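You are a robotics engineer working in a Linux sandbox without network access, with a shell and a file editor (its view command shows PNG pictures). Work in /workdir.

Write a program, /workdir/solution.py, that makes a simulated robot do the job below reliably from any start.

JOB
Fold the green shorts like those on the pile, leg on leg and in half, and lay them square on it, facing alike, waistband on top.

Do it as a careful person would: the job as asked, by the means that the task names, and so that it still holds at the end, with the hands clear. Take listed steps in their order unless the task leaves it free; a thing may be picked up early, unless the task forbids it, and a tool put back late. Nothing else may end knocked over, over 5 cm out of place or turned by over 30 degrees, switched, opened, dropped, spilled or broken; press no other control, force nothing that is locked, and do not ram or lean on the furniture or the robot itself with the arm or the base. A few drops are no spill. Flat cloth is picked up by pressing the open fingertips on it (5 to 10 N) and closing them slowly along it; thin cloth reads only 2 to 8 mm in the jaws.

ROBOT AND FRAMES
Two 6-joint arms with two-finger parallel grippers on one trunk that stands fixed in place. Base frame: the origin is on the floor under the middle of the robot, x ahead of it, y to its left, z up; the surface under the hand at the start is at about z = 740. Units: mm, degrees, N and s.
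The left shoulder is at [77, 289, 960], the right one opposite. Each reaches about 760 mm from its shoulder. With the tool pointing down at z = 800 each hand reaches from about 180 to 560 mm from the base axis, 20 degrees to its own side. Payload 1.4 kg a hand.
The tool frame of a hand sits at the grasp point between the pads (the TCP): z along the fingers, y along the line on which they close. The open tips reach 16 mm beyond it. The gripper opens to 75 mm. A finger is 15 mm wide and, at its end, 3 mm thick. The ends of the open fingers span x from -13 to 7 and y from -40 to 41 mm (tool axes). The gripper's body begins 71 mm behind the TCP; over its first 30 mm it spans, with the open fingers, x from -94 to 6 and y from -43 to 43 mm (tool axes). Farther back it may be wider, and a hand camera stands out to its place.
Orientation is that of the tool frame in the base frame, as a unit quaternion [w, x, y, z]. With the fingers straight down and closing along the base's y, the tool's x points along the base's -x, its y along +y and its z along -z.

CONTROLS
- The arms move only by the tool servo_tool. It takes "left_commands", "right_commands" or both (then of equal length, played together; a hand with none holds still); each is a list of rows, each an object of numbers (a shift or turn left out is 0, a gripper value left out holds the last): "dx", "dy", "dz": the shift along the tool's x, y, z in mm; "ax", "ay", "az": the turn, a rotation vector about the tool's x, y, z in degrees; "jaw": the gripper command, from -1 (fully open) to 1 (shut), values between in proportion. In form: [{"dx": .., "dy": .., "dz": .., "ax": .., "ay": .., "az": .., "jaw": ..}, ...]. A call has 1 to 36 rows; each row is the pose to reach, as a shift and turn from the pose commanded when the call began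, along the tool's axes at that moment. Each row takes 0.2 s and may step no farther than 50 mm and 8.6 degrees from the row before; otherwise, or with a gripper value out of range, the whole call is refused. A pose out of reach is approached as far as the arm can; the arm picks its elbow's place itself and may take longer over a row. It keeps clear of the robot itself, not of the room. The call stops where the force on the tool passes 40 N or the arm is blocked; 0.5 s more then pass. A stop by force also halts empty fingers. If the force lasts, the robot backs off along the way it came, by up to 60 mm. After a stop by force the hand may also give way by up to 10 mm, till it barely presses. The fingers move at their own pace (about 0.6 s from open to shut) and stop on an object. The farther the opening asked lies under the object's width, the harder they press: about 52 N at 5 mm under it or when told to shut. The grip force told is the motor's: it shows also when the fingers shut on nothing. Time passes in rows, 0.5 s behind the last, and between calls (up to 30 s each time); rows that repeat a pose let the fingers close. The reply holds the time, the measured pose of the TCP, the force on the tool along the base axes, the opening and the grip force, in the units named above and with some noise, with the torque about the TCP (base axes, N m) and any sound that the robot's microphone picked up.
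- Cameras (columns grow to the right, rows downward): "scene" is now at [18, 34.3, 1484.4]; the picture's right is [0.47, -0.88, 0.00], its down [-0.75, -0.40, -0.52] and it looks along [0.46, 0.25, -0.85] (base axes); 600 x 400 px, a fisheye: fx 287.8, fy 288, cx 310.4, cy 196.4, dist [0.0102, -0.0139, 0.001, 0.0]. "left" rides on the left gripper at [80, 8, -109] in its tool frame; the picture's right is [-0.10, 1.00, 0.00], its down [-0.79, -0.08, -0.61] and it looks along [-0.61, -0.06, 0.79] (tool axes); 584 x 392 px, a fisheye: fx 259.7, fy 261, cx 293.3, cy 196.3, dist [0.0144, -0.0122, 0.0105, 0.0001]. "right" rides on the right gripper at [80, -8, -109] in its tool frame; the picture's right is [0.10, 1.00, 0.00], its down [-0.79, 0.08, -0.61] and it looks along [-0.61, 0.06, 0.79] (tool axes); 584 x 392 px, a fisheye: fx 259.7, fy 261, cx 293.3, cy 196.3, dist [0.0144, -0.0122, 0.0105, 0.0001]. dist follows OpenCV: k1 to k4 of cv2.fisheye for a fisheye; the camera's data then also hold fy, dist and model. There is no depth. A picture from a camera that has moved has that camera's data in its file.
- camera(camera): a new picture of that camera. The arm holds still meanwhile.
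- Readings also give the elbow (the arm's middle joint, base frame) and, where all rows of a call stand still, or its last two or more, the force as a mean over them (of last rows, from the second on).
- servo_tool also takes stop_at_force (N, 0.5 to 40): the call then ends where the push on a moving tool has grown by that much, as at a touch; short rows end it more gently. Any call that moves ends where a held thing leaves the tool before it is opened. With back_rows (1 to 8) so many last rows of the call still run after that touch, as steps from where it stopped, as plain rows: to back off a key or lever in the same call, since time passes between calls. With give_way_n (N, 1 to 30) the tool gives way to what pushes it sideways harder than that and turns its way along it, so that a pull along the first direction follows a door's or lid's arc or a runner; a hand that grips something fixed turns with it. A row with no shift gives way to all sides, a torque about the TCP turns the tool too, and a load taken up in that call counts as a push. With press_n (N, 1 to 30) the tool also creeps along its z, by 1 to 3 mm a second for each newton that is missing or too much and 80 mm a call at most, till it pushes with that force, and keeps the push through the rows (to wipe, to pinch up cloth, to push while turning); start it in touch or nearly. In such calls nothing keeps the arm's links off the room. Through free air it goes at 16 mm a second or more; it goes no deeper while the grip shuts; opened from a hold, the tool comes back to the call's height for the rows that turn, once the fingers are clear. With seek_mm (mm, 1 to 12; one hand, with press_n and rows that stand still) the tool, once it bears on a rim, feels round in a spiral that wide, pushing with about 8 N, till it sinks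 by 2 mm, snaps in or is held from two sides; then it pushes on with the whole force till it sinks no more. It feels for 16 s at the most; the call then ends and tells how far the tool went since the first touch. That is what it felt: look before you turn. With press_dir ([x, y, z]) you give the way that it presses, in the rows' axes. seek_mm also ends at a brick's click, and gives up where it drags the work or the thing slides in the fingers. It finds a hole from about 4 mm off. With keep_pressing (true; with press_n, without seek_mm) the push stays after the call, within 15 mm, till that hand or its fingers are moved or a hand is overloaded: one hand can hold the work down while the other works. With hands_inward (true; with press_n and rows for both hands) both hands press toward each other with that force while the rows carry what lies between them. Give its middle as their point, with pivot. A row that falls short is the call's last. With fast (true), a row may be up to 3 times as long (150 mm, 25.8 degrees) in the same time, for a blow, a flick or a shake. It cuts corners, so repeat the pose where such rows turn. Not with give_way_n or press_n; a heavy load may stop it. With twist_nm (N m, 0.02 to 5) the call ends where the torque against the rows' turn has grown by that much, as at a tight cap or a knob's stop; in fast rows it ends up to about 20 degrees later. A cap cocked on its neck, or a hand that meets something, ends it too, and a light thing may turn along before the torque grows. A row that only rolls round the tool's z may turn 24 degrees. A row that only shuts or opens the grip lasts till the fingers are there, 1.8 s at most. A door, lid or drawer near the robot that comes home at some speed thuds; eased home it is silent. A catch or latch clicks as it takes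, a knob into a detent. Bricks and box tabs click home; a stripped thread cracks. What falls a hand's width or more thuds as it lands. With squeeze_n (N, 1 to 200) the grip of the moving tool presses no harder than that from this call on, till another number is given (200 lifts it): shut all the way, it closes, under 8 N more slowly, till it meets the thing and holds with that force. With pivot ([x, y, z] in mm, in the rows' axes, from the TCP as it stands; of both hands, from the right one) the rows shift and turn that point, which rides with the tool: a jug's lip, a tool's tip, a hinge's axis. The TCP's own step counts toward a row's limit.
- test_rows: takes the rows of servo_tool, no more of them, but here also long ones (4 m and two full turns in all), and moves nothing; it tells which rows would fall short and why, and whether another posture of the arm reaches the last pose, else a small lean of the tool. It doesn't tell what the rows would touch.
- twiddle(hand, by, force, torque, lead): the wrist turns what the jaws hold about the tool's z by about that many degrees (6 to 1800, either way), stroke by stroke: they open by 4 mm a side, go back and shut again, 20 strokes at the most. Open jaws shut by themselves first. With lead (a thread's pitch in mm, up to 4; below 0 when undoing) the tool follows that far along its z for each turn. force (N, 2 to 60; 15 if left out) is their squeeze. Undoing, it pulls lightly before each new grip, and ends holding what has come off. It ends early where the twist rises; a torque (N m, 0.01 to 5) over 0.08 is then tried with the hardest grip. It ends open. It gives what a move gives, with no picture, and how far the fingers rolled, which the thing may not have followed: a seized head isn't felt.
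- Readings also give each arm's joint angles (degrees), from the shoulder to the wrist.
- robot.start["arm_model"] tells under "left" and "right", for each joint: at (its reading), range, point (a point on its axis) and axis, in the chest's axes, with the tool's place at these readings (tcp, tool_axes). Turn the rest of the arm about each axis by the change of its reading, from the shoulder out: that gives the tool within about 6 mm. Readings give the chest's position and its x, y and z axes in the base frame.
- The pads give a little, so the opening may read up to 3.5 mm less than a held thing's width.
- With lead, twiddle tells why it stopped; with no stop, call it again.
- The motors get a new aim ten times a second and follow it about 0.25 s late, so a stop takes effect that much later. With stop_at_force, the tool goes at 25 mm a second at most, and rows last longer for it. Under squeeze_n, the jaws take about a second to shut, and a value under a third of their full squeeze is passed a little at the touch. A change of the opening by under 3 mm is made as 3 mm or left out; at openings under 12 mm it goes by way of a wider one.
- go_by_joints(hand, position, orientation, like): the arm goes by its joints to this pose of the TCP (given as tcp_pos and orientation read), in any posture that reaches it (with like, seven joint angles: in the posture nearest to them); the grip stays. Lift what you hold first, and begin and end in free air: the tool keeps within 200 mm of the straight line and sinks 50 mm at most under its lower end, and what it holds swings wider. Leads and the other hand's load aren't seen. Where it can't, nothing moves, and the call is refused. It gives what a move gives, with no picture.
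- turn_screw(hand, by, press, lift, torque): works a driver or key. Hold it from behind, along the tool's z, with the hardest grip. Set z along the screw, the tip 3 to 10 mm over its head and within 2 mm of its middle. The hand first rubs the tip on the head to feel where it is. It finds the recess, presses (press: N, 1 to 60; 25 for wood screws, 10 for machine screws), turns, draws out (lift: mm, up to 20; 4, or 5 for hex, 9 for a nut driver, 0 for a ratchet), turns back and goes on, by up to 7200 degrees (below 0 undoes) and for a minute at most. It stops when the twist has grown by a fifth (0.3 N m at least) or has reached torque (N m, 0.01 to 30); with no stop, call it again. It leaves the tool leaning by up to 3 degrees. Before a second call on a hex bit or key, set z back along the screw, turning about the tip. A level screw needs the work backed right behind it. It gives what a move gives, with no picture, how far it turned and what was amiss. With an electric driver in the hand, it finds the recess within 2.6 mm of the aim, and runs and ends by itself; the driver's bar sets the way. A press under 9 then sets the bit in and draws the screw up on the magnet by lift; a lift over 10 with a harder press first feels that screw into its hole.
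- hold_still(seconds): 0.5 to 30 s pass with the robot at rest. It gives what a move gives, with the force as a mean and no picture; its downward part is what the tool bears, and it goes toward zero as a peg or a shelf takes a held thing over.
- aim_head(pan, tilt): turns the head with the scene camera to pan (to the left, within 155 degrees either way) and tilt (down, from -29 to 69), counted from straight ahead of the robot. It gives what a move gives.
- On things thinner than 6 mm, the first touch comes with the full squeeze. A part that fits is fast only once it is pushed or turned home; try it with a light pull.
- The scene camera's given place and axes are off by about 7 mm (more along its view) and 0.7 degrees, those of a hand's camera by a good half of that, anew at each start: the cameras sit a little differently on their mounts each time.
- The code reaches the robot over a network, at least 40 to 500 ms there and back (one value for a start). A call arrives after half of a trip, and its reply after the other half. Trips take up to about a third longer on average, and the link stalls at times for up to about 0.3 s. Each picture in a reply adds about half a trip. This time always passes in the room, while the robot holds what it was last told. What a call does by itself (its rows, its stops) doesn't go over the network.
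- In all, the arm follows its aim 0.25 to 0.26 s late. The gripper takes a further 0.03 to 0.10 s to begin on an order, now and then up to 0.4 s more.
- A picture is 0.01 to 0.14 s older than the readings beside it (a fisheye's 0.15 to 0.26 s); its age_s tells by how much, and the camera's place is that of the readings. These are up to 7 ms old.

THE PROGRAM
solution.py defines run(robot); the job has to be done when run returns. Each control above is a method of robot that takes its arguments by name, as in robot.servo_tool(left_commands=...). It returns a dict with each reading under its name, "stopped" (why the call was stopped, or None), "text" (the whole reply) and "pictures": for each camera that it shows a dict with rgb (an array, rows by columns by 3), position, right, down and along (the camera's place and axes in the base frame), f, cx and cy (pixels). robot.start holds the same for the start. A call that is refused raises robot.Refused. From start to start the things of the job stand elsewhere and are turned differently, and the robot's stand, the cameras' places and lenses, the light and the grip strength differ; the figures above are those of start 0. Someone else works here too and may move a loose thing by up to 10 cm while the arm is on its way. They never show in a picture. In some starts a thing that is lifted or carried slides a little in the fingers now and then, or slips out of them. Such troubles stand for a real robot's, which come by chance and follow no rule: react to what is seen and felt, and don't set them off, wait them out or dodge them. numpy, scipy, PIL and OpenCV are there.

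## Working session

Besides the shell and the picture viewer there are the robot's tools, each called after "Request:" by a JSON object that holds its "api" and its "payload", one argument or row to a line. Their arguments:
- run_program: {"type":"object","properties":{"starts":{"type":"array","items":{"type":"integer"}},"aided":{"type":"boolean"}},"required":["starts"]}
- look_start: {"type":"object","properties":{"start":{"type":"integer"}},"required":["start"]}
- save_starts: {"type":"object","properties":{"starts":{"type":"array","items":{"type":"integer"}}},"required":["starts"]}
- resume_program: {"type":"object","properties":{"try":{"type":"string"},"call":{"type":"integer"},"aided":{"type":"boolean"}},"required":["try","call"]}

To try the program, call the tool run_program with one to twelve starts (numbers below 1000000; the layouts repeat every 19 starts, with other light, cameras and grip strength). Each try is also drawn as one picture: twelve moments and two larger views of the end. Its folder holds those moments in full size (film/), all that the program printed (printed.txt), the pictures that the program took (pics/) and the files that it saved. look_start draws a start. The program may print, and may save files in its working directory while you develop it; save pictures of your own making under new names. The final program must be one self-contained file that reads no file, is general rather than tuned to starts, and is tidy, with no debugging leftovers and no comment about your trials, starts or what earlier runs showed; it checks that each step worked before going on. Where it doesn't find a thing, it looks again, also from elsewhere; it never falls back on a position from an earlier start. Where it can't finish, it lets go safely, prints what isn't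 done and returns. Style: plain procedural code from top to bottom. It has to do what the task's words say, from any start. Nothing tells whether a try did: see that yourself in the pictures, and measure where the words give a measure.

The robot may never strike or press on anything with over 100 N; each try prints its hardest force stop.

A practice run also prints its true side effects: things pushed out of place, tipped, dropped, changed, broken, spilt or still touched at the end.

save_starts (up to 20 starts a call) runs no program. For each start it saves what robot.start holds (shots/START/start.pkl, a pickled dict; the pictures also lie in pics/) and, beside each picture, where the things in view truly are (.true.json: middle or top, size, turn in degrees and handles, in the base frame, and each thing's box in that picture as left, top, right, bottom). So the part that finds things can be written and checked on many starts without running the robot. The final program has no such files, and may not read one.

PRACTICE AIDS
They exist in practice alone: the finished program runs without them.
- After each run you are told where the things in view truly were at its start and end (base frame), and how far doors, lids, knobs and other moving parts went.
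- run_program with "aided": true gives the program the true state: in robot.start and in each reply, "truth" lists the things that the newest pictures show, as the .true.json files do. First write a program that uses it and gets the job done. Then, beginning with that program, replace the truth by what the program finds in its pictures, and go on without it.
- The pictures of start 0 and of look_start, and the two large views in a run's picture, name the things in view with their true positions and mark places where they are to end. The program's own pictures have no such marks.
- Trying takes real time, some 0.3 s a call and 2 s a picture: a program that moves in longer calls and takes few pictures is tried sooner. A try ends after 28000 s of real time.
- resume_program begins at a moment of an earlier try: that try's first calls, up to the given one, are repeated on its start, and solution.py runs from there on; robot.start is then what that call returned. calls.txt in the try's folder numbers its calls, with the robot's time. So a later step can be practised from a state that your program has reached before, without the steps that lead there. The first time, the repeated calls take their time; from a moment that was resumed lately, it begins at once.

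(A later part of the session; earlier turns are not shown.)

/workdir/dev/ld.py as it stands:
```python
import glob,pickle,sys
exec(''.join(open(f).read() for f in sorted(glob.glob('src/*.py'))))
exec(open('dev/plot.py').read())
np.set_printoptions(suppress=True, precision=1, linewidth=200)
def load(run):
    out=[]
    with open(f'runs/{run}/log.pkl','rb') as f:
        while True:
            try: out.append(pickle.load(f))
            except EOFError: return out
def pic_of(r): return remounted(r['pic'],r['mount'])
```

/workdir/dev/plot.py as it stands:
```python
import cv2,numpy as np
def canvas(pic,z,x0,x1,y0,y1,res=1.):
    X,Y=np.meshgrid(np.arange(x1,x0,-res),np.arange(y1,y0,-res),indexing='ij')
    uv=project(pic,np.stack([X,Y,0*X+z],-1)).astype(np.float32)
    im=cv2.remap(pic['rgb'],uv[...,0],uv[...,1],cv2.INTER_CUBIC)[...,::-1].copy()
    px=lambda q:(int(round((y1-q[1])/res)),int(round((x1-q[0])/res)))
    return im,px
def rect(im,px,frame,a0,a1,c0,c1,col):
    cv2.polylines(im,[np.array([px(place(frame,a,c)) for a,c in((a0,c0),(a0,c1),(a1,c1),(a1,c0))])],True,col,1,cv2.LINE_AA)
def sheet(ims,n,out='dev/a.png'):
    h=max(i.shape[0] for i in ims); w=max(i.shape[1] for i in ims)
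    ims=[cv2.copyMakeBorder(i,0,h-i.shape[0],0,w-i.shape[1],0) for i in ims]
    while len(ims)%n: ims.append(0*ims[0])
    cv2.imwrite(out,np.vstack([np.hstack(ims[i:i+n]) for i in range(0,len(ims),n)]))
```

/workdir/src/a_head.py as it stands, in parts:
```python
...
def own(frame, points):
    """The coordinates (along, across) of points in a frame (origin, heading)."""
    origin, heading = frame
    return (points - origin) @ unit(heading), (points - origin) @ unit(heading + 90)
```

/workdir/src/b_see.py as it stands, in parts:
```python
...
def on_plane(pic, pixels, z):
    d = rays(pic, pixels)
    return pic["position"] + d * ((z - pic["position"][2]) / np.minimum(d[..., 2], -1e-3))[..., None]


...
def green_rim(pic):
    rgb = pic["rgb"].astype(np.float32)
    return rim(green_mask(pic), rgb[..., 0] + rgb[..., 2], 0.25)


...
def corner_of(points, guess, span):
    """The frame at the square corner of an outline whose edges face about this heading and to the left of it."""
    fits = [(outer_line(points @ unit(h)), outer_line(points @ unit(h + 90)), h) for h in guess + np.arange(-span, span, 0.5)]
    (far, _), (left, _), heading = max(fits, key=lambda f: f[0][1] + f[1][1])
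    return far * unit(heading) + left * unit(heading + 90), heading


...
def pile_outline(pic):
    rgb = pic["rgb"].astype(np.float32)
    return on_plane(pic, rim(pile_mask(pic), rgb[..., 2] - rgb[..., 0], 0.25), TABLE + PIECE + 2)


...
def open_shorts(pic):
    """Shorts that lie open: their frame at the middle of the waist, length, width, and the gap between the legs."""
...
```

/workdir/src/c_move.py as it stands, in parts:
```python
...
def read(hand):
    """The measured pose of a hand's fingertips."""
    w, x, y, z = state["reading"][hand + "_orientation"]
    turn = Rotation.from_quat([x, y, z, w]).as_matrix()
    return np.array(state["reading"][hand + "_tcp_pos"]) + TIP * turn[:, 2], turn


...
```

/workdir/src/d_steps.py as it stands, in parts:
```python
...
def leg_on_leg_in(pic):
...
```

```bash
cd /workdir && cat dev/tail.py; echo ------; cat dev/fin.py; echo ------; cat dev/stg.py; echo -----; cat dev/sk.py; ls runs | tail -20; ls dev
```

```text
# ---- development logging
import pickle as _pk, time as _tm
np.set_printoptions(suppress=True, precision=1, linewidth=200)
_LOG = []
_print = print
def print(*a):
    with open("log.txt", "a") as f: _print(*a, file=f)
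    if str(a[0]).startswith(("Not done", "Done", "!")): _print(*a)
_MARKS = {}
_CALLS = [0]

class _Spy:
    def __init__(self, robot):
        self._r = robot; self.start = robot.start; self.Refused = robot.Refused; self.truth = {}
    def __getattr__(self, name):
        def call(**k):
            t = _tm.time()
            if _CALLS[0] not in _MARKS:
                _MARKS[_CALLS[0]] = (state.get("stage"), _pk.dumps(([], {k: v for k, v in state.items() if k not in ("robot", "reading")})))
                _pk.dump(_MARKS, open("marks.pkl", "wb"))
            try:
                r = getattr(self._r, name)(**k)
            except self._r.Refused as e:
                print("   REFUSED", name, e); raise
            _CALLS[0] += 1
            if name == "camera":
                cam = k["camera"]
                _LOG.append(dict(n=_CALLS[0], stage=state.get("stage"), cam=cam, pic=r["pictures"][cam], truth=r.get("truth"), mount=state["mount"][cam].copy(),
                                 reading={a: b for a, b in state["reading"].items() if a not in ("pictures", "text", "truth", "arm_model")}))
                msg = ""
                for x in r.get("truth") or []:
                    d = {a: np.array(b).round().astype(int).tolist() for a, b in x.items() if a in ("own_corners", "neck", "top_z", "centre", "yaw")}
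                    if self.truth.get(x["name"]) != d: msg += f"\n        TRUTH {x['name']} {d}"
                    self.truth[x["name"]] = d
                print(f"{_CALLS[0]:4d} look#{len(_LOG)-1} {cam}{msg}")
                with open("log.pkl", "ab") as f: _pk.dump(_LOG[-1], f)
            elif name != "aim_head":
                hs = [h for h in HANDS if h + "_commands" in k or k.get("hand") == h]
                old, state["reading"] = state["reading"], r
                out = []
                for h in hs:
                    p, R = read(h)
                    e = Rotation.from_matrix(R @ DOWN).as_euler("ZYX", degrees=True) * [1, -1, 1]
                    out.append(f"{h[0].upper()} {p.round().astype(int)} {e.round().astype(int)} F={np.round(r[h+'_force']).astype(int)} M={R[:,0] @ r[h+'_moment']:.2f} w={r[h+'_width']} g={r[h+'_grip_force']:.0f}")
                state["reading"] = old
                odd = [l for l in r["text"].split("\n") if l and not l.startswith(("left_", "right_", "clock", "chest", "head", "left joints allow", "right joints allow"))]
                print(f"{_CALLS[0]:4d} {name[:5]} t={r['clock']} [{_tm.time()-t:.0f}s]", " | ".join(out), r["stopped"] or "", ("TEXT " + " ".join(odd)[:300]) if odd else "")
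            return r
        return call

def _short(v):
    if isinstance(v, dict): return {k: _short(x) for k, x in v.items() if k not in ("outline", "rgb")}
    if isinstance(v, (tuple, list)): return [_short(x) for x in v]
    if isinstance(v, np.ndarray) and v.size > 9: return "."
    if isinstance(v, (np.ndarray, float, np.floating)): return np.round(v, 1).tolist()
    return v

def _trace(name, stage=False):
    f = globals()[name]
    def g(*a, **k):
        if stage:
            state["stage"] = name
            _MARKS[_CALLS[0]] = (name, _pk.dumps(([x for x in a if not callable(x)], {k: v for k, v in state.items() if k not in ("robot", "reading")})))
            _pk.dump(_MARKS, open("marks.pkl", "wb"))
            print("=====", name, "after call", _CALLS[0])
        r = f(*a, **k)
        if name == "tow_plan": print("      plan from", _short(a), "dist", round(r[1]), "end", _short(r[0][-1]))
        elif not stage: print("     ", name, _short(r))
        return r
    globals()[name] = g

for _n in STAGES: _trace(_n, True)
for _n in TRACED: _trace(_n)
_run = run

def run(robot):
    spy = _Spy(robot)
    if RESUME is None:
        return _run(spy)
    _CALLS[0] = RESUME[0]
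    args, saved = _pk.loads(RESUME[1])
    state.update(saved, robot=spy, reading=robot.start)
    if "left_tcp_pos" not in robot.start:
        state["reading"] = spy.hold_still(seconds=0.5)
    try:
        resumed(*args)
    except (Failed, robot.Refused) as trouble:
        print("Not done:", trouble)


def snap(*cams):
    for c in cams: look(c)
------
# fin.py RUNPREFIX ncols : last head picture round the pile, with the pile's true outline
exec(open('dev/ld.py').read())
ims=[]; n=int(sys.argv[2])
for pre in sys.argv[1].split(','):
  for d in sorted(glob.glob(f'runs/{pre}*')):
    L=[r for r in load(d[5:]) if r['cam']=='scene']
    r=L[-1]; T={t['name']:t for q in L for t in q['truth'] or []}
    if 'folded beige shorts' in T:
        b=T['folded beige shorts']; fr=(np.array(b['centre'],float),b['yaw']+90)
    else:
        fr=pile_in(pic_of(L[1]))['frame']
    c=fr[0]
    im,px=canvas(pic_of(r),782,c[0]-240,c[0]+240,c[1]-260,c[1]+260,520/(1900//n))
    im=np.clip(im*(215/np.percentile(im,90)),0,255).astype(np.uint8)
    rect(im,px,fr,-139,139,-158.5,158.5,(255,0,255))
    if 'green shorts' in T:
        t=T['green shorts']
        for q,col in zip([*t['own_corners'],t['neck']],[(255,0,0),(0,0,255),(0,0,255),(255,0,0),(0,255,255)]): cv2.circle(im,px(q),3,col,1,cv2.LINE_AA)
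        print(d,'centre',np.array(own(fr,np.array(t['centre'],float))),'corners',np.array(own(fr,np.array([*t['own_corners'],t['neck']],float))).T.round().tolist(),'top',t['top_z'])
    cv2.putText(im,d[5:],(4,14),0,0.5,(0,0,255),1); ims.append(im)
sheet(ims,n)
------
# stg.py RUNPREFIX : per start: after fold 1, after fold 2, last tow picture, end
exec(open('dev/ld.py').read())
ims=[]; W=475
for pre in sys.argv[1].split(','):
  for d in sorted(glob.glob(f'runs/{pre}*')):
    L=[r for r in load(d[5:]) if r['cam']=='scene']
    B=[r for r in L if r['stage']=='lay_on_pile']; A=L[:L.index(B[0])] if B else L
    for r,z in ((A[-1] if A else None,750),(B[0] if B else None,755),(B[-2] if len(B)>1 else None,782),(L[-1],782)):
        if r is None: ims.append(np.zeros((W,W,3),np.uint8)); continue
        p=on_plane(pic_of(r),green_rim(pic_of(r)),z); c=(p.min(0)+p.max(0))/2; h=280 if z==750 else 225
        im,px=canvas(pic_of(r),z,c[0]-h,c[0]+h,c[1]-h,c[1]+h,2*h/W)
        im=np.clip(im*(235/np.percentile(im,90)),0,255).astype(np.uint8)
        for t in r['truth'] or []:
            if 'own_corners' in t:
                for q,col in zip([*t['own_corners'],t['neck']],[(255,0,0),(0,0,255),(0,0,255),(255,0,0),(0,255,255)]): cv2.circle(im,px(q),3,col,1,cv2.LINE_AA)
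                cv2.putText(im,f"top {t['top_z']:.0f}",(4,30),0,0.5,(0,0,255),1)
        cv2.putText(im,d[5:],(4,14),0,0.5,(0,0,255),1); ims.append(im)
sheet(ims,4)
-----
exec(open('dev/ld.py').read())
import re
ims=[]
for pre in sys.argv[1].split(','):
  for d in sorted(glob.glob(f'runs/{pre}*')):
    txt=open(d+'/log.txt').read()
    if '===== lay_on_pile' not in txt: continue
    L=load(d[5:]); A=[r for r in L if r['cam']=='scene']
    B=[r for r in A if r['stage']=='lay_on_pile'][0]; F=A[A.index(B)-1]
    f=leg_on_leg_in(pic_of(F)); fr=f['frame']
    t2=txt[txt.index('===== fold_in_half'):txt.index('===== lay_on_pile')]
    errs=[np.array(eval(e)[:3]) if e!='None' else np.zeros(3) for e in re.findall(r'tip_error (.*)',t2)]
    rows=re.findall(r'L \[([^\]]*)\].*?w=([\d.]+).*?R \[([^\]]*)\].*?w=([\d.]+)',t2)
    k=[i for i,r in enumerate(rows) if float(r[1])<20][0]
    out=[]
    for r in rows[k-1:k+1]:
        l,rr=(np.array(own(fr,np.array(r[j].split(),float)+e)) for j,e in zip((0,2),errs)); out.append(f"L {l.round()} R {rr.round()} slant {(l[0]-rr[0])/(l[1]-rr[1]):.3f}")
    t=[t for t in F['truth'] if 'neck' in t][0]; h1=np.array(own(fr,np.array(t['own_corners'][:2],float))).T
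    P=on_plane(pic_of(B),green_rim(pic_of(B)),752); g=corner_of(P,15,25)
    t=[t for t in B['truth'] if 'neck' in t][0]; h2=np.array(own(g,np.array(t['own_corners'][:2],float))).T
    al,ac=own(g,P)
    print(d[5:],f"W1 {f['width']:.0f} hems {h1.round().tolist()}",' -> '.join(out),rows[k][1],rows[k][3],f"| h {g[1]:.1f} hems {h2.round().tolist()} L {-np.percentile(al[(ac>-130)&(al<-150)],30):.0f} left {ac.max():.0f}")
    im,px=canvas(pic_of(F),750,160,740,-130,400,530/475); ims.append(np.clip(im*(225/np.percentile(im,90)),0,255).astype(np.uint8))
    for q,col in zip([*(t:=[t for t in F['truth'] if 'neck' in t][0])['own_corners'],t['neck']],[(255,0,0),(0,0,255),(0,0,255),(255,0,0),(0,255,255)]): cv2.circle(ims[-1],px(q),3,col,1,cv2.LINE_AA)
    for q in (l,rr): cv2.circle(ims[-1],px(place(fr,*q)),5,(255,255,255),1,cv2.LINE_AA)
    cv2.putText(ims[-1],d[5:],(4,14),0,0.5,(0,0,255),1)
sheet(ims,4)
035_start13
035_start8
036_start8
037_start8
038_start8
039_start8
040_start8
041_start8
042_start0
042_start1
042_start13
042_start2
042_start5
042_start8
043_start1
043_start13
043_start2
043_start8
044_start1
045_start1
a.png
b.png
build.py
c.png
cal.pkl
cal.py
col.py
e1.py
e10.py
e11.py
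e12.py
e13.py
e14.py
e15.py
e16.py
e17.py
e18.py
e19.py
e2.py
e20.py
e21.py
e22.py
e23.py
e24.py
e3.py
e4.py
e5.py
e6.py
e7.py
e8.py
e9.py
fin.py
hv.py
hz.py
kin.py
last.py
ld.py
lib0.py
lib1.py
m_right.png
m_scene.png
mk.py
montage.py
p1.py
p2.py
p3.py
p4.py
plot.py
sc.py
show.py
sk.py
stg.py
t.py
t2.py
tail.py
tf.py
top.py
tw.py
tw2.py
v1.py
v2.py
x1.py
x2.py
x3.py
```

```bash
cd /workdir && cat dev/ld.py; python3 dev/stg.py 043,045; python3 dev/fin.py 043,045 3 && cp dev/a.png dev/b.png; python3 dev/stg.py 043; cat runs/045_start1/log.txt | cut -c1-260
```

```text
import glob,pickle,sys
exec(''.join(open(f).read() for f in sorted(glob.glob('src/*.py'))))
exec(open('dev/plot.py').read())
np.set_printoptions(suppress=True, precision=1, linewidth=200)
def load(run):
    out=[]
    with open(f'runs/{run}/log.pkl','rb') as f:
        while True:
            try: out.append(pickle.load(f))
            except EOFError: return out
def pic_of(r): return remounted(r['pic'],r['mount'])
runs/043_start1 centre [-30.6  12.4] corners [[26.0, -125.0], [17.0, -137.0], [120.0, -88.0], [130.0, -66.0], [152.0, 104.0]] top 809.0
runs/043_start13 centre [-17.1  10.3] corners [[56.0, -120.0], [44.0, -147.0], [143.0, -64.0], [138.0, -12.0], [147.0, 125.0]] top 812.0
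runs/043_start2 centre [-12.6  15.6] corners [[69.0, -121.0], [36.0, -162.0], [139.0, -65.0], [137.0, -28.0], [153.0, 119.0]] top 803.0
runs/043_start8 centre [-29.7  16.9] corners [[38.0, -135.0], [12.0, -152.0], [120.0, -66.0], [120.0, -43.0], [138.0, 128.0]] top 805.0
runs/045_start1 centre [-18.8  16.8] corners [[52.0, -130.0], [46.0, -136.0], [138.0, -58.0], [141.0, -37.0], [141.0, 137.0]] top 804.0
  55 look#0 scene
        TRUTH green shorts {'centre': [451, 178, 746], 'top_z': 767, 'own_corners': [[222, 5, 741], [221, -10, 745], [692, 133, 767], [692, 144, 748]], 'neck': [678, 323, 756]}
        TRUTH folded beige shorts {'centre': [385, -619, 764], 'yaw': -82}
        TRUTH folded blue shorts {'centre': [379, -616, 748], 'yaw': -84}
      leg_on_leg_in {'frame': [[668.1, 324.2, 0.0], 5.5], 'length': 475.1, 'width': 289.0}
  56 look#1 scene
      pile_in {'frame': [[385.0, -611.9, 0.0], 8.5], 'length': 269.7, 'width': 298.6}
===== fold_in_half after call 56
  57 servo t=97.5 [5s] L [422 278 857] [-84  18   0] F=[1 0 1] M=0.03 w=75.0 g=0  
  58 servo t=98.8 [2s] L [422 277 829] [-84  18   0] F=[0 0 1] M=0.02 w=70.0 g=0  
  59 look#2 left
      tip_error [10.0, -2.7, 2.8, 0.3, 0.3, -0.7]
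  60 servo t=104.8 [6s] R [416  59 857] [-75 -18   0] F=[-4 -3 -1] M=-0.02 w=75.0 g=0  
  61 servo t=105.6 [2s] R [421  62 834] [-75 -18   1] F=[0 0 1] M=0.03 w=70.0 g=0  
  62 look#3 right
      tip_error [0.3, -7.8, -7.2, -2.9, 0.4, 3.0]
  63 servo t=107.1 [2s] L [414 281 776] [-85  18   1] F=[0 1 0] M=0.04 w=70.0 g=0 | R [416  74 777] [-75 -18   1] F=[0 0 0] M=-0.01 w=70.0 g=0  
  64 servo t=109.0 [12s] L [404 280 743] [-84  17  -1] F=[-1  0  9] M=-0.22 w=69.8 g=0 | R [412  65 749] [-75 -16  -1] F=[-2 -1 12] M=-0.26 w=69.8 g=0  
  65 servo t=109.8 [6s] L [404 280 743] [-84  17   0] F=[ 1  1 12] M=0.09 w=69.8 g=0 | R [412  66 748] [-75 -17   0] F=[ 1 -2 14] M=-0.01 w=69.8 g=0  
  66 servo t=111.0 [8s] L [405 279 773] [-84  18   1] F=[ 0  0 -1] M=-0.03 w=70.0 g=0 | R [407  67 763] [-75 -18  -1] F=[ 0  1 -1] M=-0.02 w=70.0 g=0  
  67 servo t=112.1 [4s] L [417 279 773] [-84  18   2] F=[-1  2  0] M=0.03 w=70.0 g=0 | R [414  73 768] [-76 -18   1] F=[-1  0  0] M=0.00 w=70.0 g=0  
  68 servo t=114.0 [11s] L [408 279 743] [-84  17   0] F=[-1  0  9] M=-0.01 w=70.0 g=0 | R [415  66 748] [-76 -16   0] F=[-4 -3 14] M=-0.09 w=70.0 g=0  
  69 servo t=116.7 [34s] L [415 279 744] [-84  17   1] F=[ 0  1 11] M=0.00 w=10.6 g=48 | R [421  72 750] [-76 -18   2] F=[-2  0 10] M=0.03 w=7.2 g=43  
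  70 servo t=117.8 [11s] L [417 279 747] [-84  18   2] F=[-1  0  3] M=-0.05 w=10.3 g=46 | R [421  77 755] [-75 -19   2] F=[ 1 -1  4] M=0.04 w=7.2 g=43  
  71 servo t=122.0 [40s] L [ 566  148 1040] [-73  12  33] F=[-4  2 -4] M=0.06 w=10.0 g=45 | R [ 629  -54 1038] [-71   5  43] F=[-7 -1 -4] M=0.09 w=6.9 g=42  
  72 servo t=127.3 [43s] L [259  41 774] [-72  17   8] F=[ 0 -1  1] M=-0.01 w=9.9 g=44 | R [ 323 -156  773] [-72  -4  11] F=[-1  2  1] M=-0.08 w=6.9 g=41  
  73 servo t=128.3 [11s] L [258  43 773] [-72  17   9] F=[0 0 1] M=-0.04 w=35.9 g=0  
  74 servo t=129.7 [13s] L [225  49 852] [-72  15   7] F=[ 1  0 -1] M=-0.02 w=35.9 g=0  
  75 servo t=135.2 [42s] L [  88  590 1001] [75  0  0] F=[ 0 -2 -2] M=-0.04 w=74.9 g=0  
===== lay_on_pile after call 75
  76 look#4 scene
        TRUTH green shorts {'centre': [374, -32, 751], 'top_z': 802, 'own_corners': [[481, -158, 748], [467, -174, 742], [548, -49, 766], [539, -42, 746]], 'neck': [493, 134, 755]}
      bundle_in {'frame': [[488.4, 135.8, 0.0], 17.0], 'length': 272.4}
      plan from [[322.8, -156.8, 0.0], 17.0, [288.7, -709.2, 0.0], 8.5] dist 795 end [[288.9, -709.6, 0.0], 8.7]
  77 servo t=138.3 [30s] R [ 514 -264  833] [-20   0  24] F=[-5  2 -2] M=0.01 w=6.8 g=42  
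  78 look#5 scene
        TRUTH green shorts {'centre': [448, -161, 762], 'top_z': 859, 'own_corners': [[614, -158, 747], [617, -184, 741], [566, -33, 767], [555, -37, 746]], 'neck': [386, 29, 754]}
      bundle_in {'frame': [[381.3, 30.3, 0.0], 70.8], 'length': 275.9}
      plan from [[514.2, -263.6, 0.0], 70.8, [297.1, -698.5, 0.0], 8.5] dist 589 end [[297.3, -699.0, 0.0], 8.7]
  79 servo t=141.3 [21s] R [ 576 -392  826] [-26   9  25] F=[-1  0  0] M=0.02 w=6.8 g=41  
  80 look#6 scene
        TRUTH green shorts {'centre': [523, -275, 759], 'top_z': 853, 'own_corners': [[690, -290, 747], [692, -314, 742], [657, -164, 766], [645, -164, 746]], 'neck': [486, -77, 754]}
        TRUTH radio {'centre': [787, -752, 836], 'yaw': -98}
      bundle_in {'frame': [[479.8, -75.1, 0.0], 63.4], 'length': 278.3}
      plan from [[576.4, -392.3, 0.0], 63.4, [291.7, -705.8, 0.0], 8.5] dist 432 end [[291.9, -706.4, 0.0], 8.7]
  81 servo t=144.2 [20s] R [ 490 -476  827] [-55  -1  25] F=[ 4 -3 -2] M=-0.02 w=6.7 g=41  
  82 look#7 scene
        TRUTH green shorts {'centre': [497, -344, 760], 'top_z': 850, 'own_corners': [[635, -438, 747], [623, -461, 741], [668, -309, 767], [657, -304, 746]], 'neck': [557, -152, 754]}
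      bundle_in {'frame': [[550.3, -147.4, 0.0], 35.8], 'length': 273.7}
      plan from [[490.1, -476.5, 0.0], 35.8, [291.4, -709.3, 0.0], 8.5] dist 310 end [[291.7, -709.7, 0.0], 8.7]
  83 servo t=146.5 [18s] R [ 420 -533  834] [-70  -1  25] F=[ 3  0 -2] M=-0.03 w=6.7 g=41  
  84 look#8 scene
        TRUTH green shorts {'centre': [461, -401, 766], 'top_z': 857, 'own_corners': [[569, -519, 745], [559, -534, 742], [634, -408, 767], [625, -399, 746]], 'neck': [563, -230, 756]}
        TRUTH radio volume knob {'centre': [729, -796, 796]}
        TRUTH radio tuning knob {'centre': [722, -842, 796]}
      bundle_in {'frame': [[555.7, -225.0, 0.0], 22.3], 'length': 271.2}
      plan from [[420.0, -532.9, 0.0], 20.3, [299.7, -717.8, 0.0], 8.5] dist 223 end [[299.8, -718.3, 0.0], 9.1]
  85 servo t=148.4 [14s] R [ 396 -592  840] [-70   0  25] F=[-2  6 -1] M=-0.05 w=6.7 g=41  
  86 look#9 scene
        TRUTH green shorts {'centre': [440, -456, 775], 'top_z': 864, 'own_corners': [[546, -571, 754], [536, -583, 747], [610, -469, 762], [599, -457, 745]], 'neck': [543, -288, 757]}
      bundle_in {'frame': [[531.3, -281.7, 0.0], 22.8], 'length': 267.0}
      plan from [[396.5, -592.0, 0.0], 20.8, [298.0, -718.8, 0.0], 8.5] dist 161 end [[297.9, -719.2, 0.0], 9.1]
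  87 servo t=150.2 [15s] R [ 359 -643  818] [-73  -1  25] F=[-1  5 -2] M=-0.03 w=6.7 g=41  
  88 look#10 scene
        TRUTH green shorts {'centre': [417, -503, 775], 'top_z': 841, 'own_corners': [[524, -625, 781], [519, -634, 773], [587, -529, 759], [574, -516, 744]], 'neck': [534, -344, 755]}
      bundle_in {'frame': [[521.2, -339.5, 0.0], 17.7], 'length': 267.8}
      plan from [[359.4, -643.2, 0.0], 15.7, [297.3, -725.5, 0.0], 8.5] dist 104 end [[296.4, -725.4, 0.0], 9.1]
  89 servo t=151.7 [12s] R [ 346 -671  810] [-74  -1  25] F=[-1  6 -1] M=-0.04 w=6.7 g=40  
  90 look#11 scene
        TRUTH green shorts {'centre': [408, -528, 777], 'top_z': 833, 'own_corners': [[513, -651, 782], [508, -659, 773], [577, -556, 757], [564, -541, 743]], 'neck': [524, -369, 752]}
      bundle_in {'frame': [[508.0, -370.6, 0.0], 16.2], 'length': 259.3}
      plan from [[345.9, -671.0, 0.0], 14.2, [304.8, -727.3, 0.0], 8.5] dist 73 end [[301.9, -726.4, 0.0], 9.4]
  91 servo t=153.1 [13s] R [ 333 -701  802] [-75  -2  26] F=[0 4 0] M=-0.05 w=6.7 g=41  
  92 look#12 scene
        TRUTH green shorts {'centre': [397, -555, 780], 'top_z': 824, 'own_corners': [[503, -677, 783], [497, -686, 773], [566, -585, 758], [553, -568, 743]], 'neck': [517, -398, 757]}
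      bundle_in {'frame': [[507.3, -397.9, 0.0], 14.3], 'length': 264.8}
      plan from [[332.8, -700.9, 0.0], 14.3, [291.3, -728.0, 0.0], 8.5] dist 48 end [[294.7, -729.5, 0.0], 8.1]
  93 servo t=154.6 [14s] R [ 297 -730  801] [-81  -1  26] F=[0 6 0] M=-0.05 w=6.8 g=41  
  94 look#13 scene
        TRUTH green shorts {'centre': [375, -590, 782], 'top_z': 822, 'own_corners': [[468, -722, 783], [462, -730, 774], [543, -636, 787], [541, -616, 771]], 'neck': [513, -445, 791]}
      bundle_in {'frame': [[512.0, -434.1, 0.0], 9.1], 'length': 279.4}
      plan from [[296.8, -730.4, 0.0], 9.1, [277.6, -738.6, 0.0], 8.5] dist 17 end [[284.6, -742.3, 0.0], 7.7]
  95 servo t=156.0 [10s] R [ 289 -739  797] [-81   0  27] F=[1 5 2] M=-0.07 w=6.8 g=41  
  96 look#14 scene
        TRUTH green shorts {'centre': [370, -598, 782], 'top_z': 819, 'own_corners': [[462, -731, 784], [456, -739, 774], [537, -647, 790], [536, -627, 775]], 'neck': [509, -455, 792]}
      bundle_in {'frame': [[505.4, -443.1, 0.0], 8.7], 'length': 277.5}
      plan from [[288.7, -738.6, 0.0], 8.7, [278.0, -739.1, 0.0], 8.5] dist 6 end [[283.8, -742.3, 0.0], 8.0]
  97 servo t=157.2 [9s] R [ 286 -740  797] [-81   0  28] F=[1 7 1] M=-0.11 w=6.8 g=41  
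  98 look#15 scene
        TRUTH green shorts {'centre': [368, -601, 782], 'top_z': 819, 'own_corners': [[459, -734, 784], [454, -742, 774], [535, -650, 790], [534, -630, 775]], 'neck': [508, -458, 792]}
      bundle_in {'frame': [[504.7, -446.7, 0.0], 8.0], 'length': 276.9}
      plan from [[286.2, -740.5, 0.0], 8.0, [279.7, -740.0, 0.0], 8.5] dist 3 end [[284.7, -742.8, 0.0], 8.0]
  99 servo t=158.6 [12s] R [ 284 -744  795] [-81   3  17] F=[0 5 4] M=-0.21 w=6.9 g=41  
 100 servo t=159.7 [8s] R [ 274 -753  794] [-81   4  13] F=[ 0 -2  1] M=0.02 w=35.9 g=0  
 101 servo t=161.2 [10s] R [ 252 -760  876] [-82   5  13] F=[ 0  2 -1] M=-0.04 w=35.9 g=0  TEXT right hand out of reach, approached as far as the arm can: row 4 (row 4: joint 4 at its end (1 is at the shoulder); short by 6.0 mm and 0.0 degrees)
 102 servo t=163.1 [2s] R [  90 -592  996] [-75   0   0] F=[ 0 -2  1] M=-0.05 w=74.9 g=0  
 103 look#16 scene
        TRUTH green shorts {'centre': [364, -605, 781], 'top_z': 804, 'own_corners': [[455, -740, 784], [449, -747, 773], [530, -657, 791], [530, -636, 776]], 'neck': [506, -464, 792]}
```

View /workdir/dev/a.png

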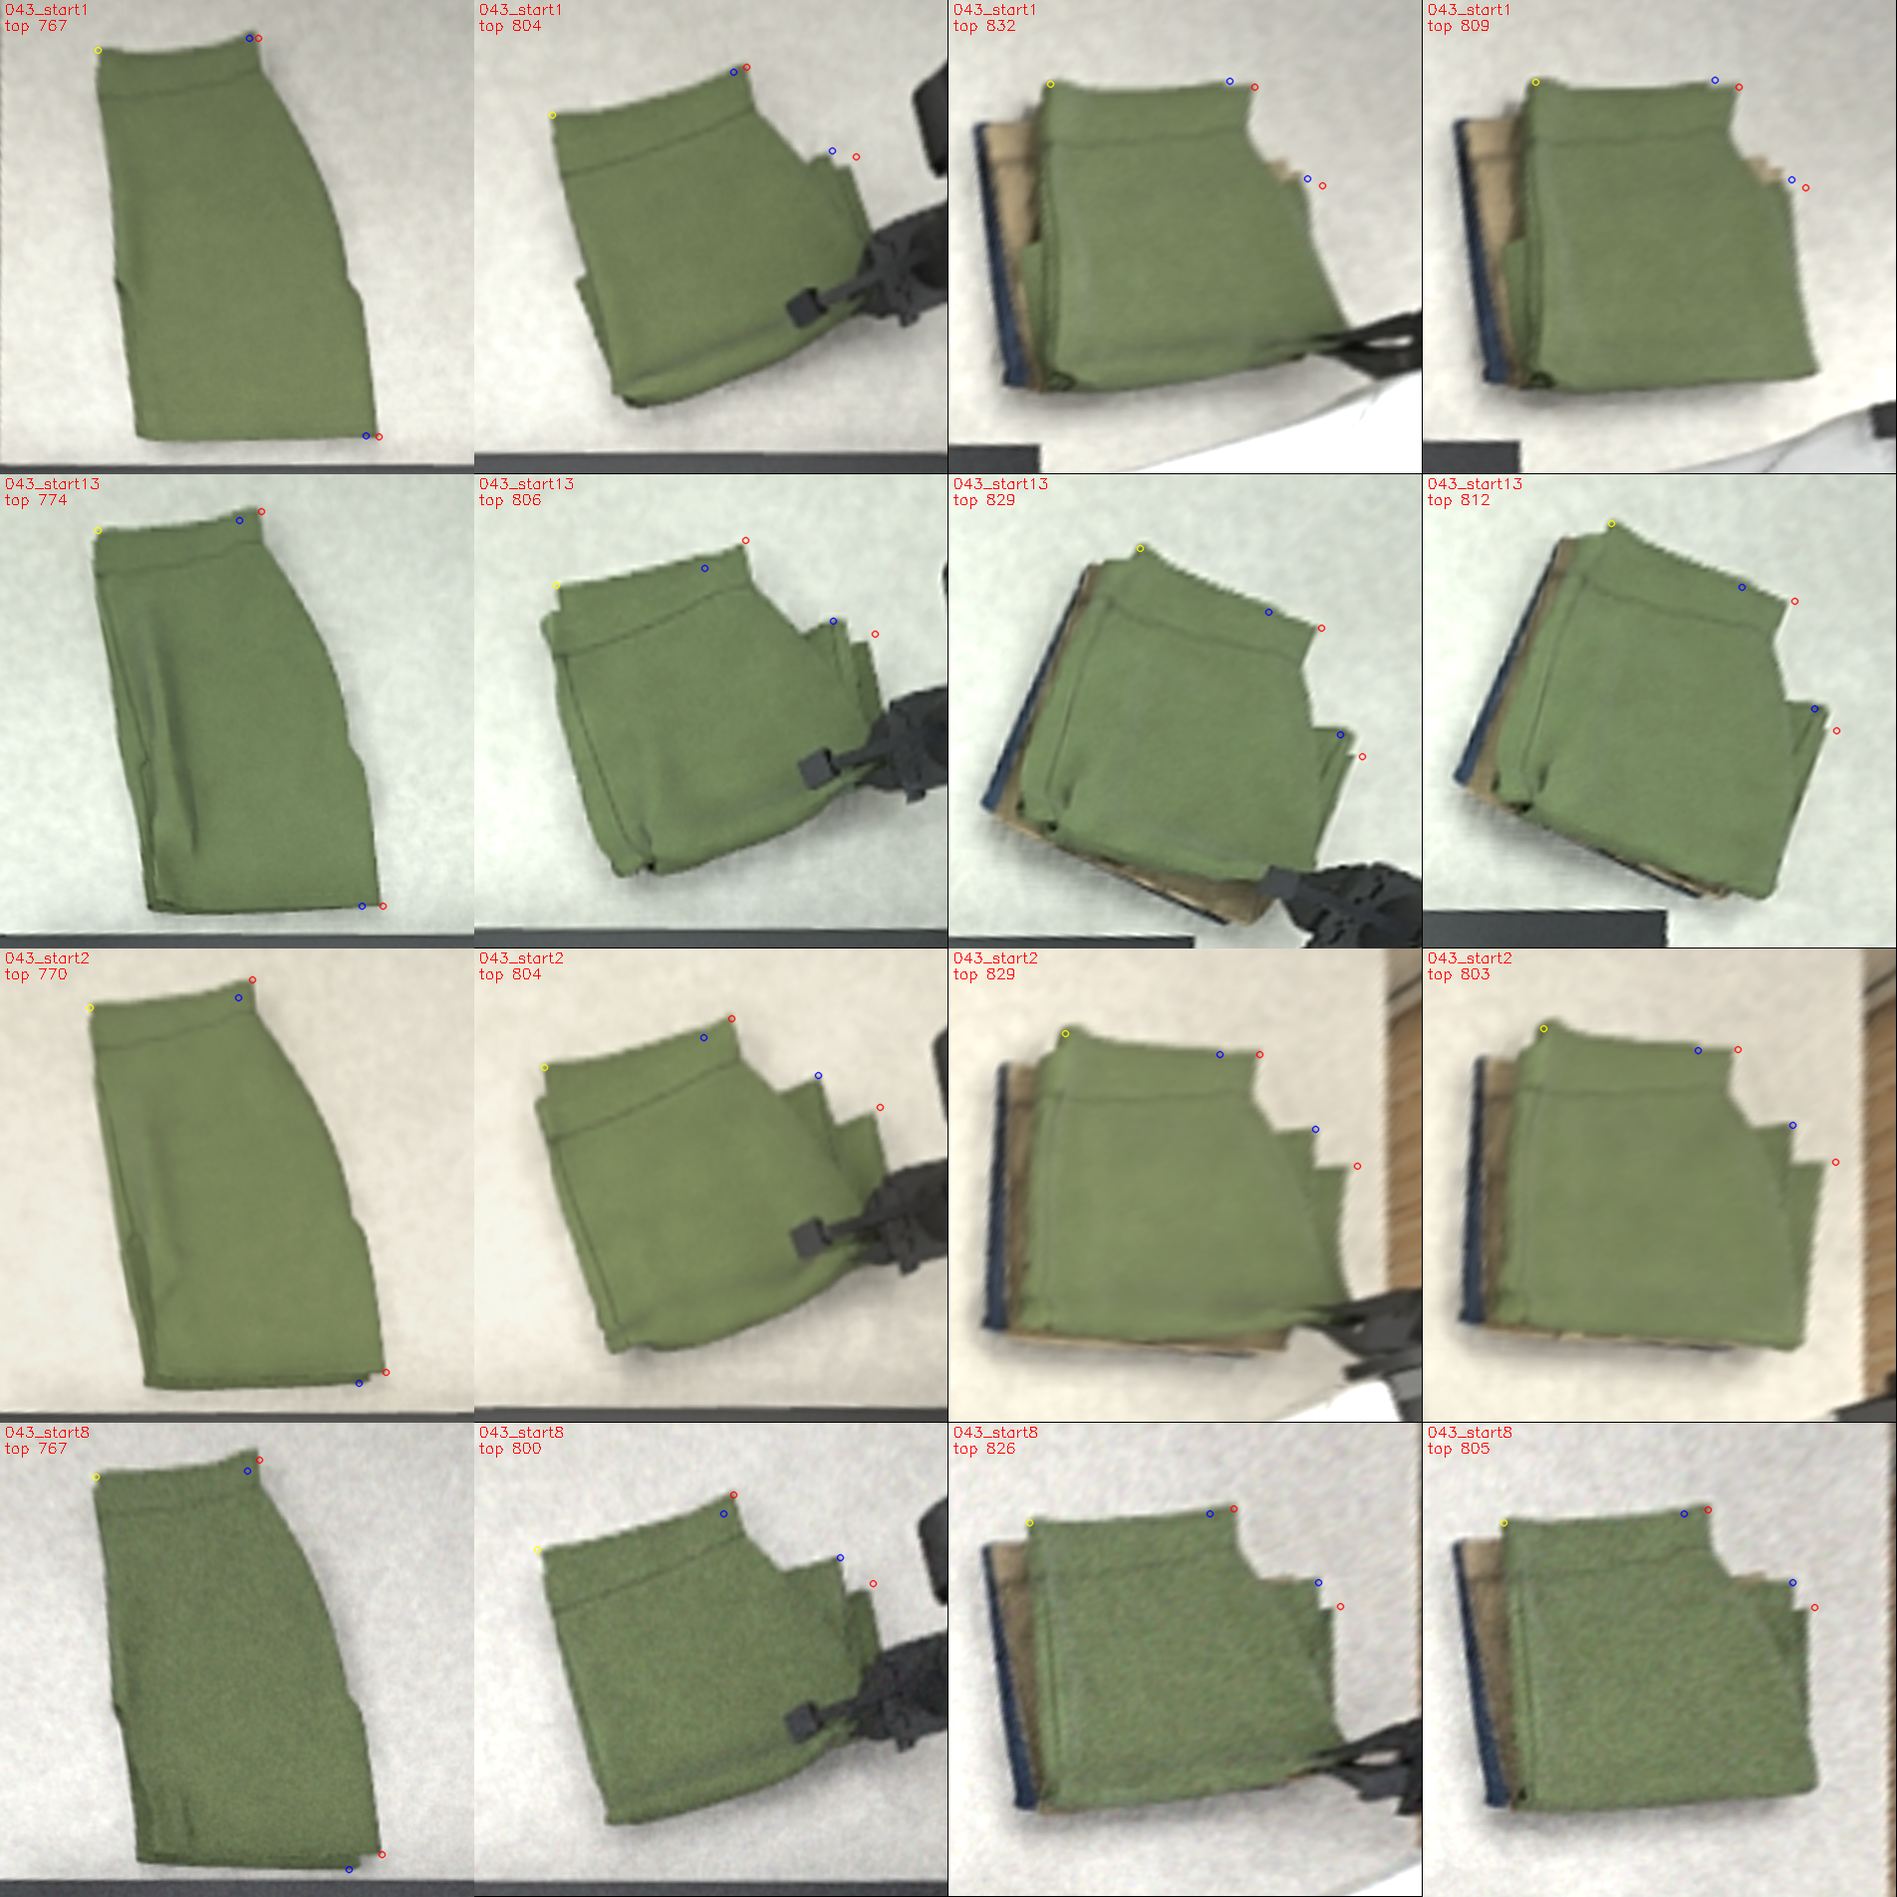

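View /workdir/dev/b.png

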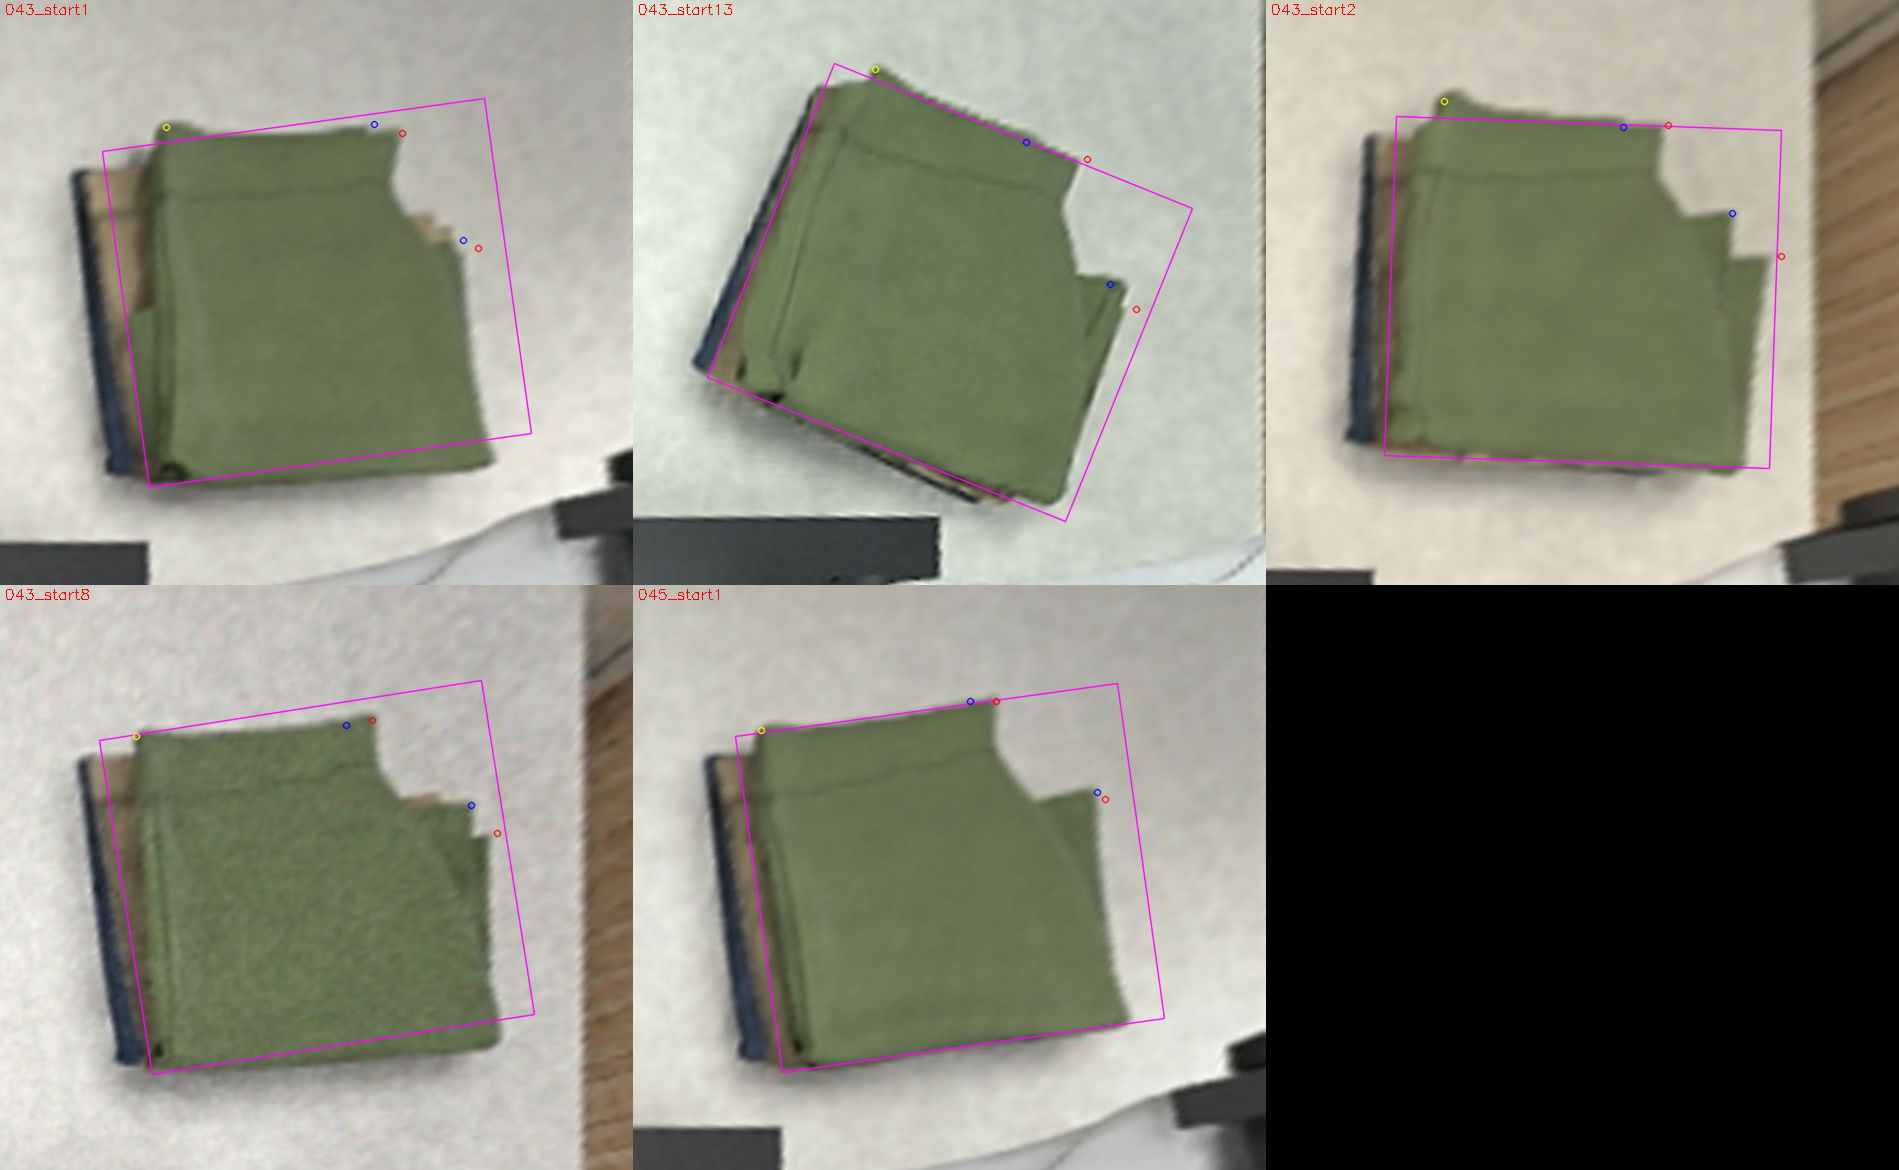

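```bash
cd /workdir && cat dev/plot.py; cat > dev/ov.py <<'E'
# ov.py RUNPREFIX : natural half outline against fold 1, fold 2 and the end
exec(open('dev/ld.py').read())
ims=[]
for pre in sys.argv[1].split(','):
  for d in sorted(glob.glob(f'runs/{pre}*')):
    L=[r for r in load(d[5:]) if r['cam']=='scene']
    B=[r for r in L if r['stage']=='lay_on_pile']; A=L[:L.index(B[0])]
    im=np.full((950,630,3),255,np.uint8); S=1.6
    def px(a,c): return (int(60-c*S),int(60-a*S))
    def dots(a,c,col):
        for x,y in zip(a,c): cv2.circle(im,px(x,y),1,col,-1)
    for v in range(0,-551,-50):
        cv2.line(im,px(v,30),px(v,-350),(225,225,225)); cv2.line(im,px(30,v),px(-550,v),(225,225,225))
    s=open_shorts(pic_of(A[1]))
    if s:
        P=on_plane(pic_of(A[1]),green_rim(pic_of(A[1])),746); a,c=own(s['frame'],P); dots(a,-abs(c),(0,0,0))
    f=leg_on_leg_in(pic_of(A[-1])); dots(*own(f['frame'],f['outline']),(255,0,0))
    P=on_plane(pic_of(B[0]),green_rim(pic_of(B[0])),752); g=corner_of(P,15,25); dots(*own(g,P),(0,160,0))
    T={t['name']:t for q in L for t in q['truth'] or []}; b=T['folded beige shorts']; fr=(np.array(b['centre'],float),b['yaw']+90)
    a,c=own(fr,pile_outline(pic_of(A[-1]))); dots(a-139,c-158.5,(255,0,255))
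    cv2.putText(im,d[5:],(4,14),0,0.5,(0,0,255),1); ims.append(im)
sheet(ims,3)
E
python3 dev/ov.py 043,045
```

```text
import cv2,numpy as np
def canvas(pic,z,x0,x1,y0,y1,res=1.):
    X,Y=np.meshgrid(np.arange(x1,x0,-res),np.arange(y1,y0,-res),indexing='ij')
    uv=project(pic,np.stack([X,Y,0*X+z],-1)).astype(np.float32)
    im=cv2.remap(pic['rgb'],uv[...,0],uv[...,1],cv2.INTER_CUBIC)[...,::-1].copy()
    px=lambda q:(int(round((y1-q[1])/res)),int(round((x1-q[0])/res)))
    return im,px
def rect(im,px,frame,a0,a1,c0,c1,col):
    cv2.polylines(im,[np.array([px(place(frame,a,c)) for a,c in((a0,c0),(a0,c1),(a1,c1),(a1,c0))])],True,col,1,cv2.LINE_AA)
def sheet(ims,n,out='dev/a.png'):
    h=max(i.shape[0] for i in ims); w=max(i.shape[1] for i in ims)
    ims=[cv2.copyMakeBorder(i,0,h-i.shape[0],0,w-i.shape[1],0) for i in ims]
    while len(ims)%n: ims.append(0*ims[0])
    cv2.imwrite(out,np.vstack([np.hstack(ims[i:i+n]) for i in range(0,len(ims),n)]))
```

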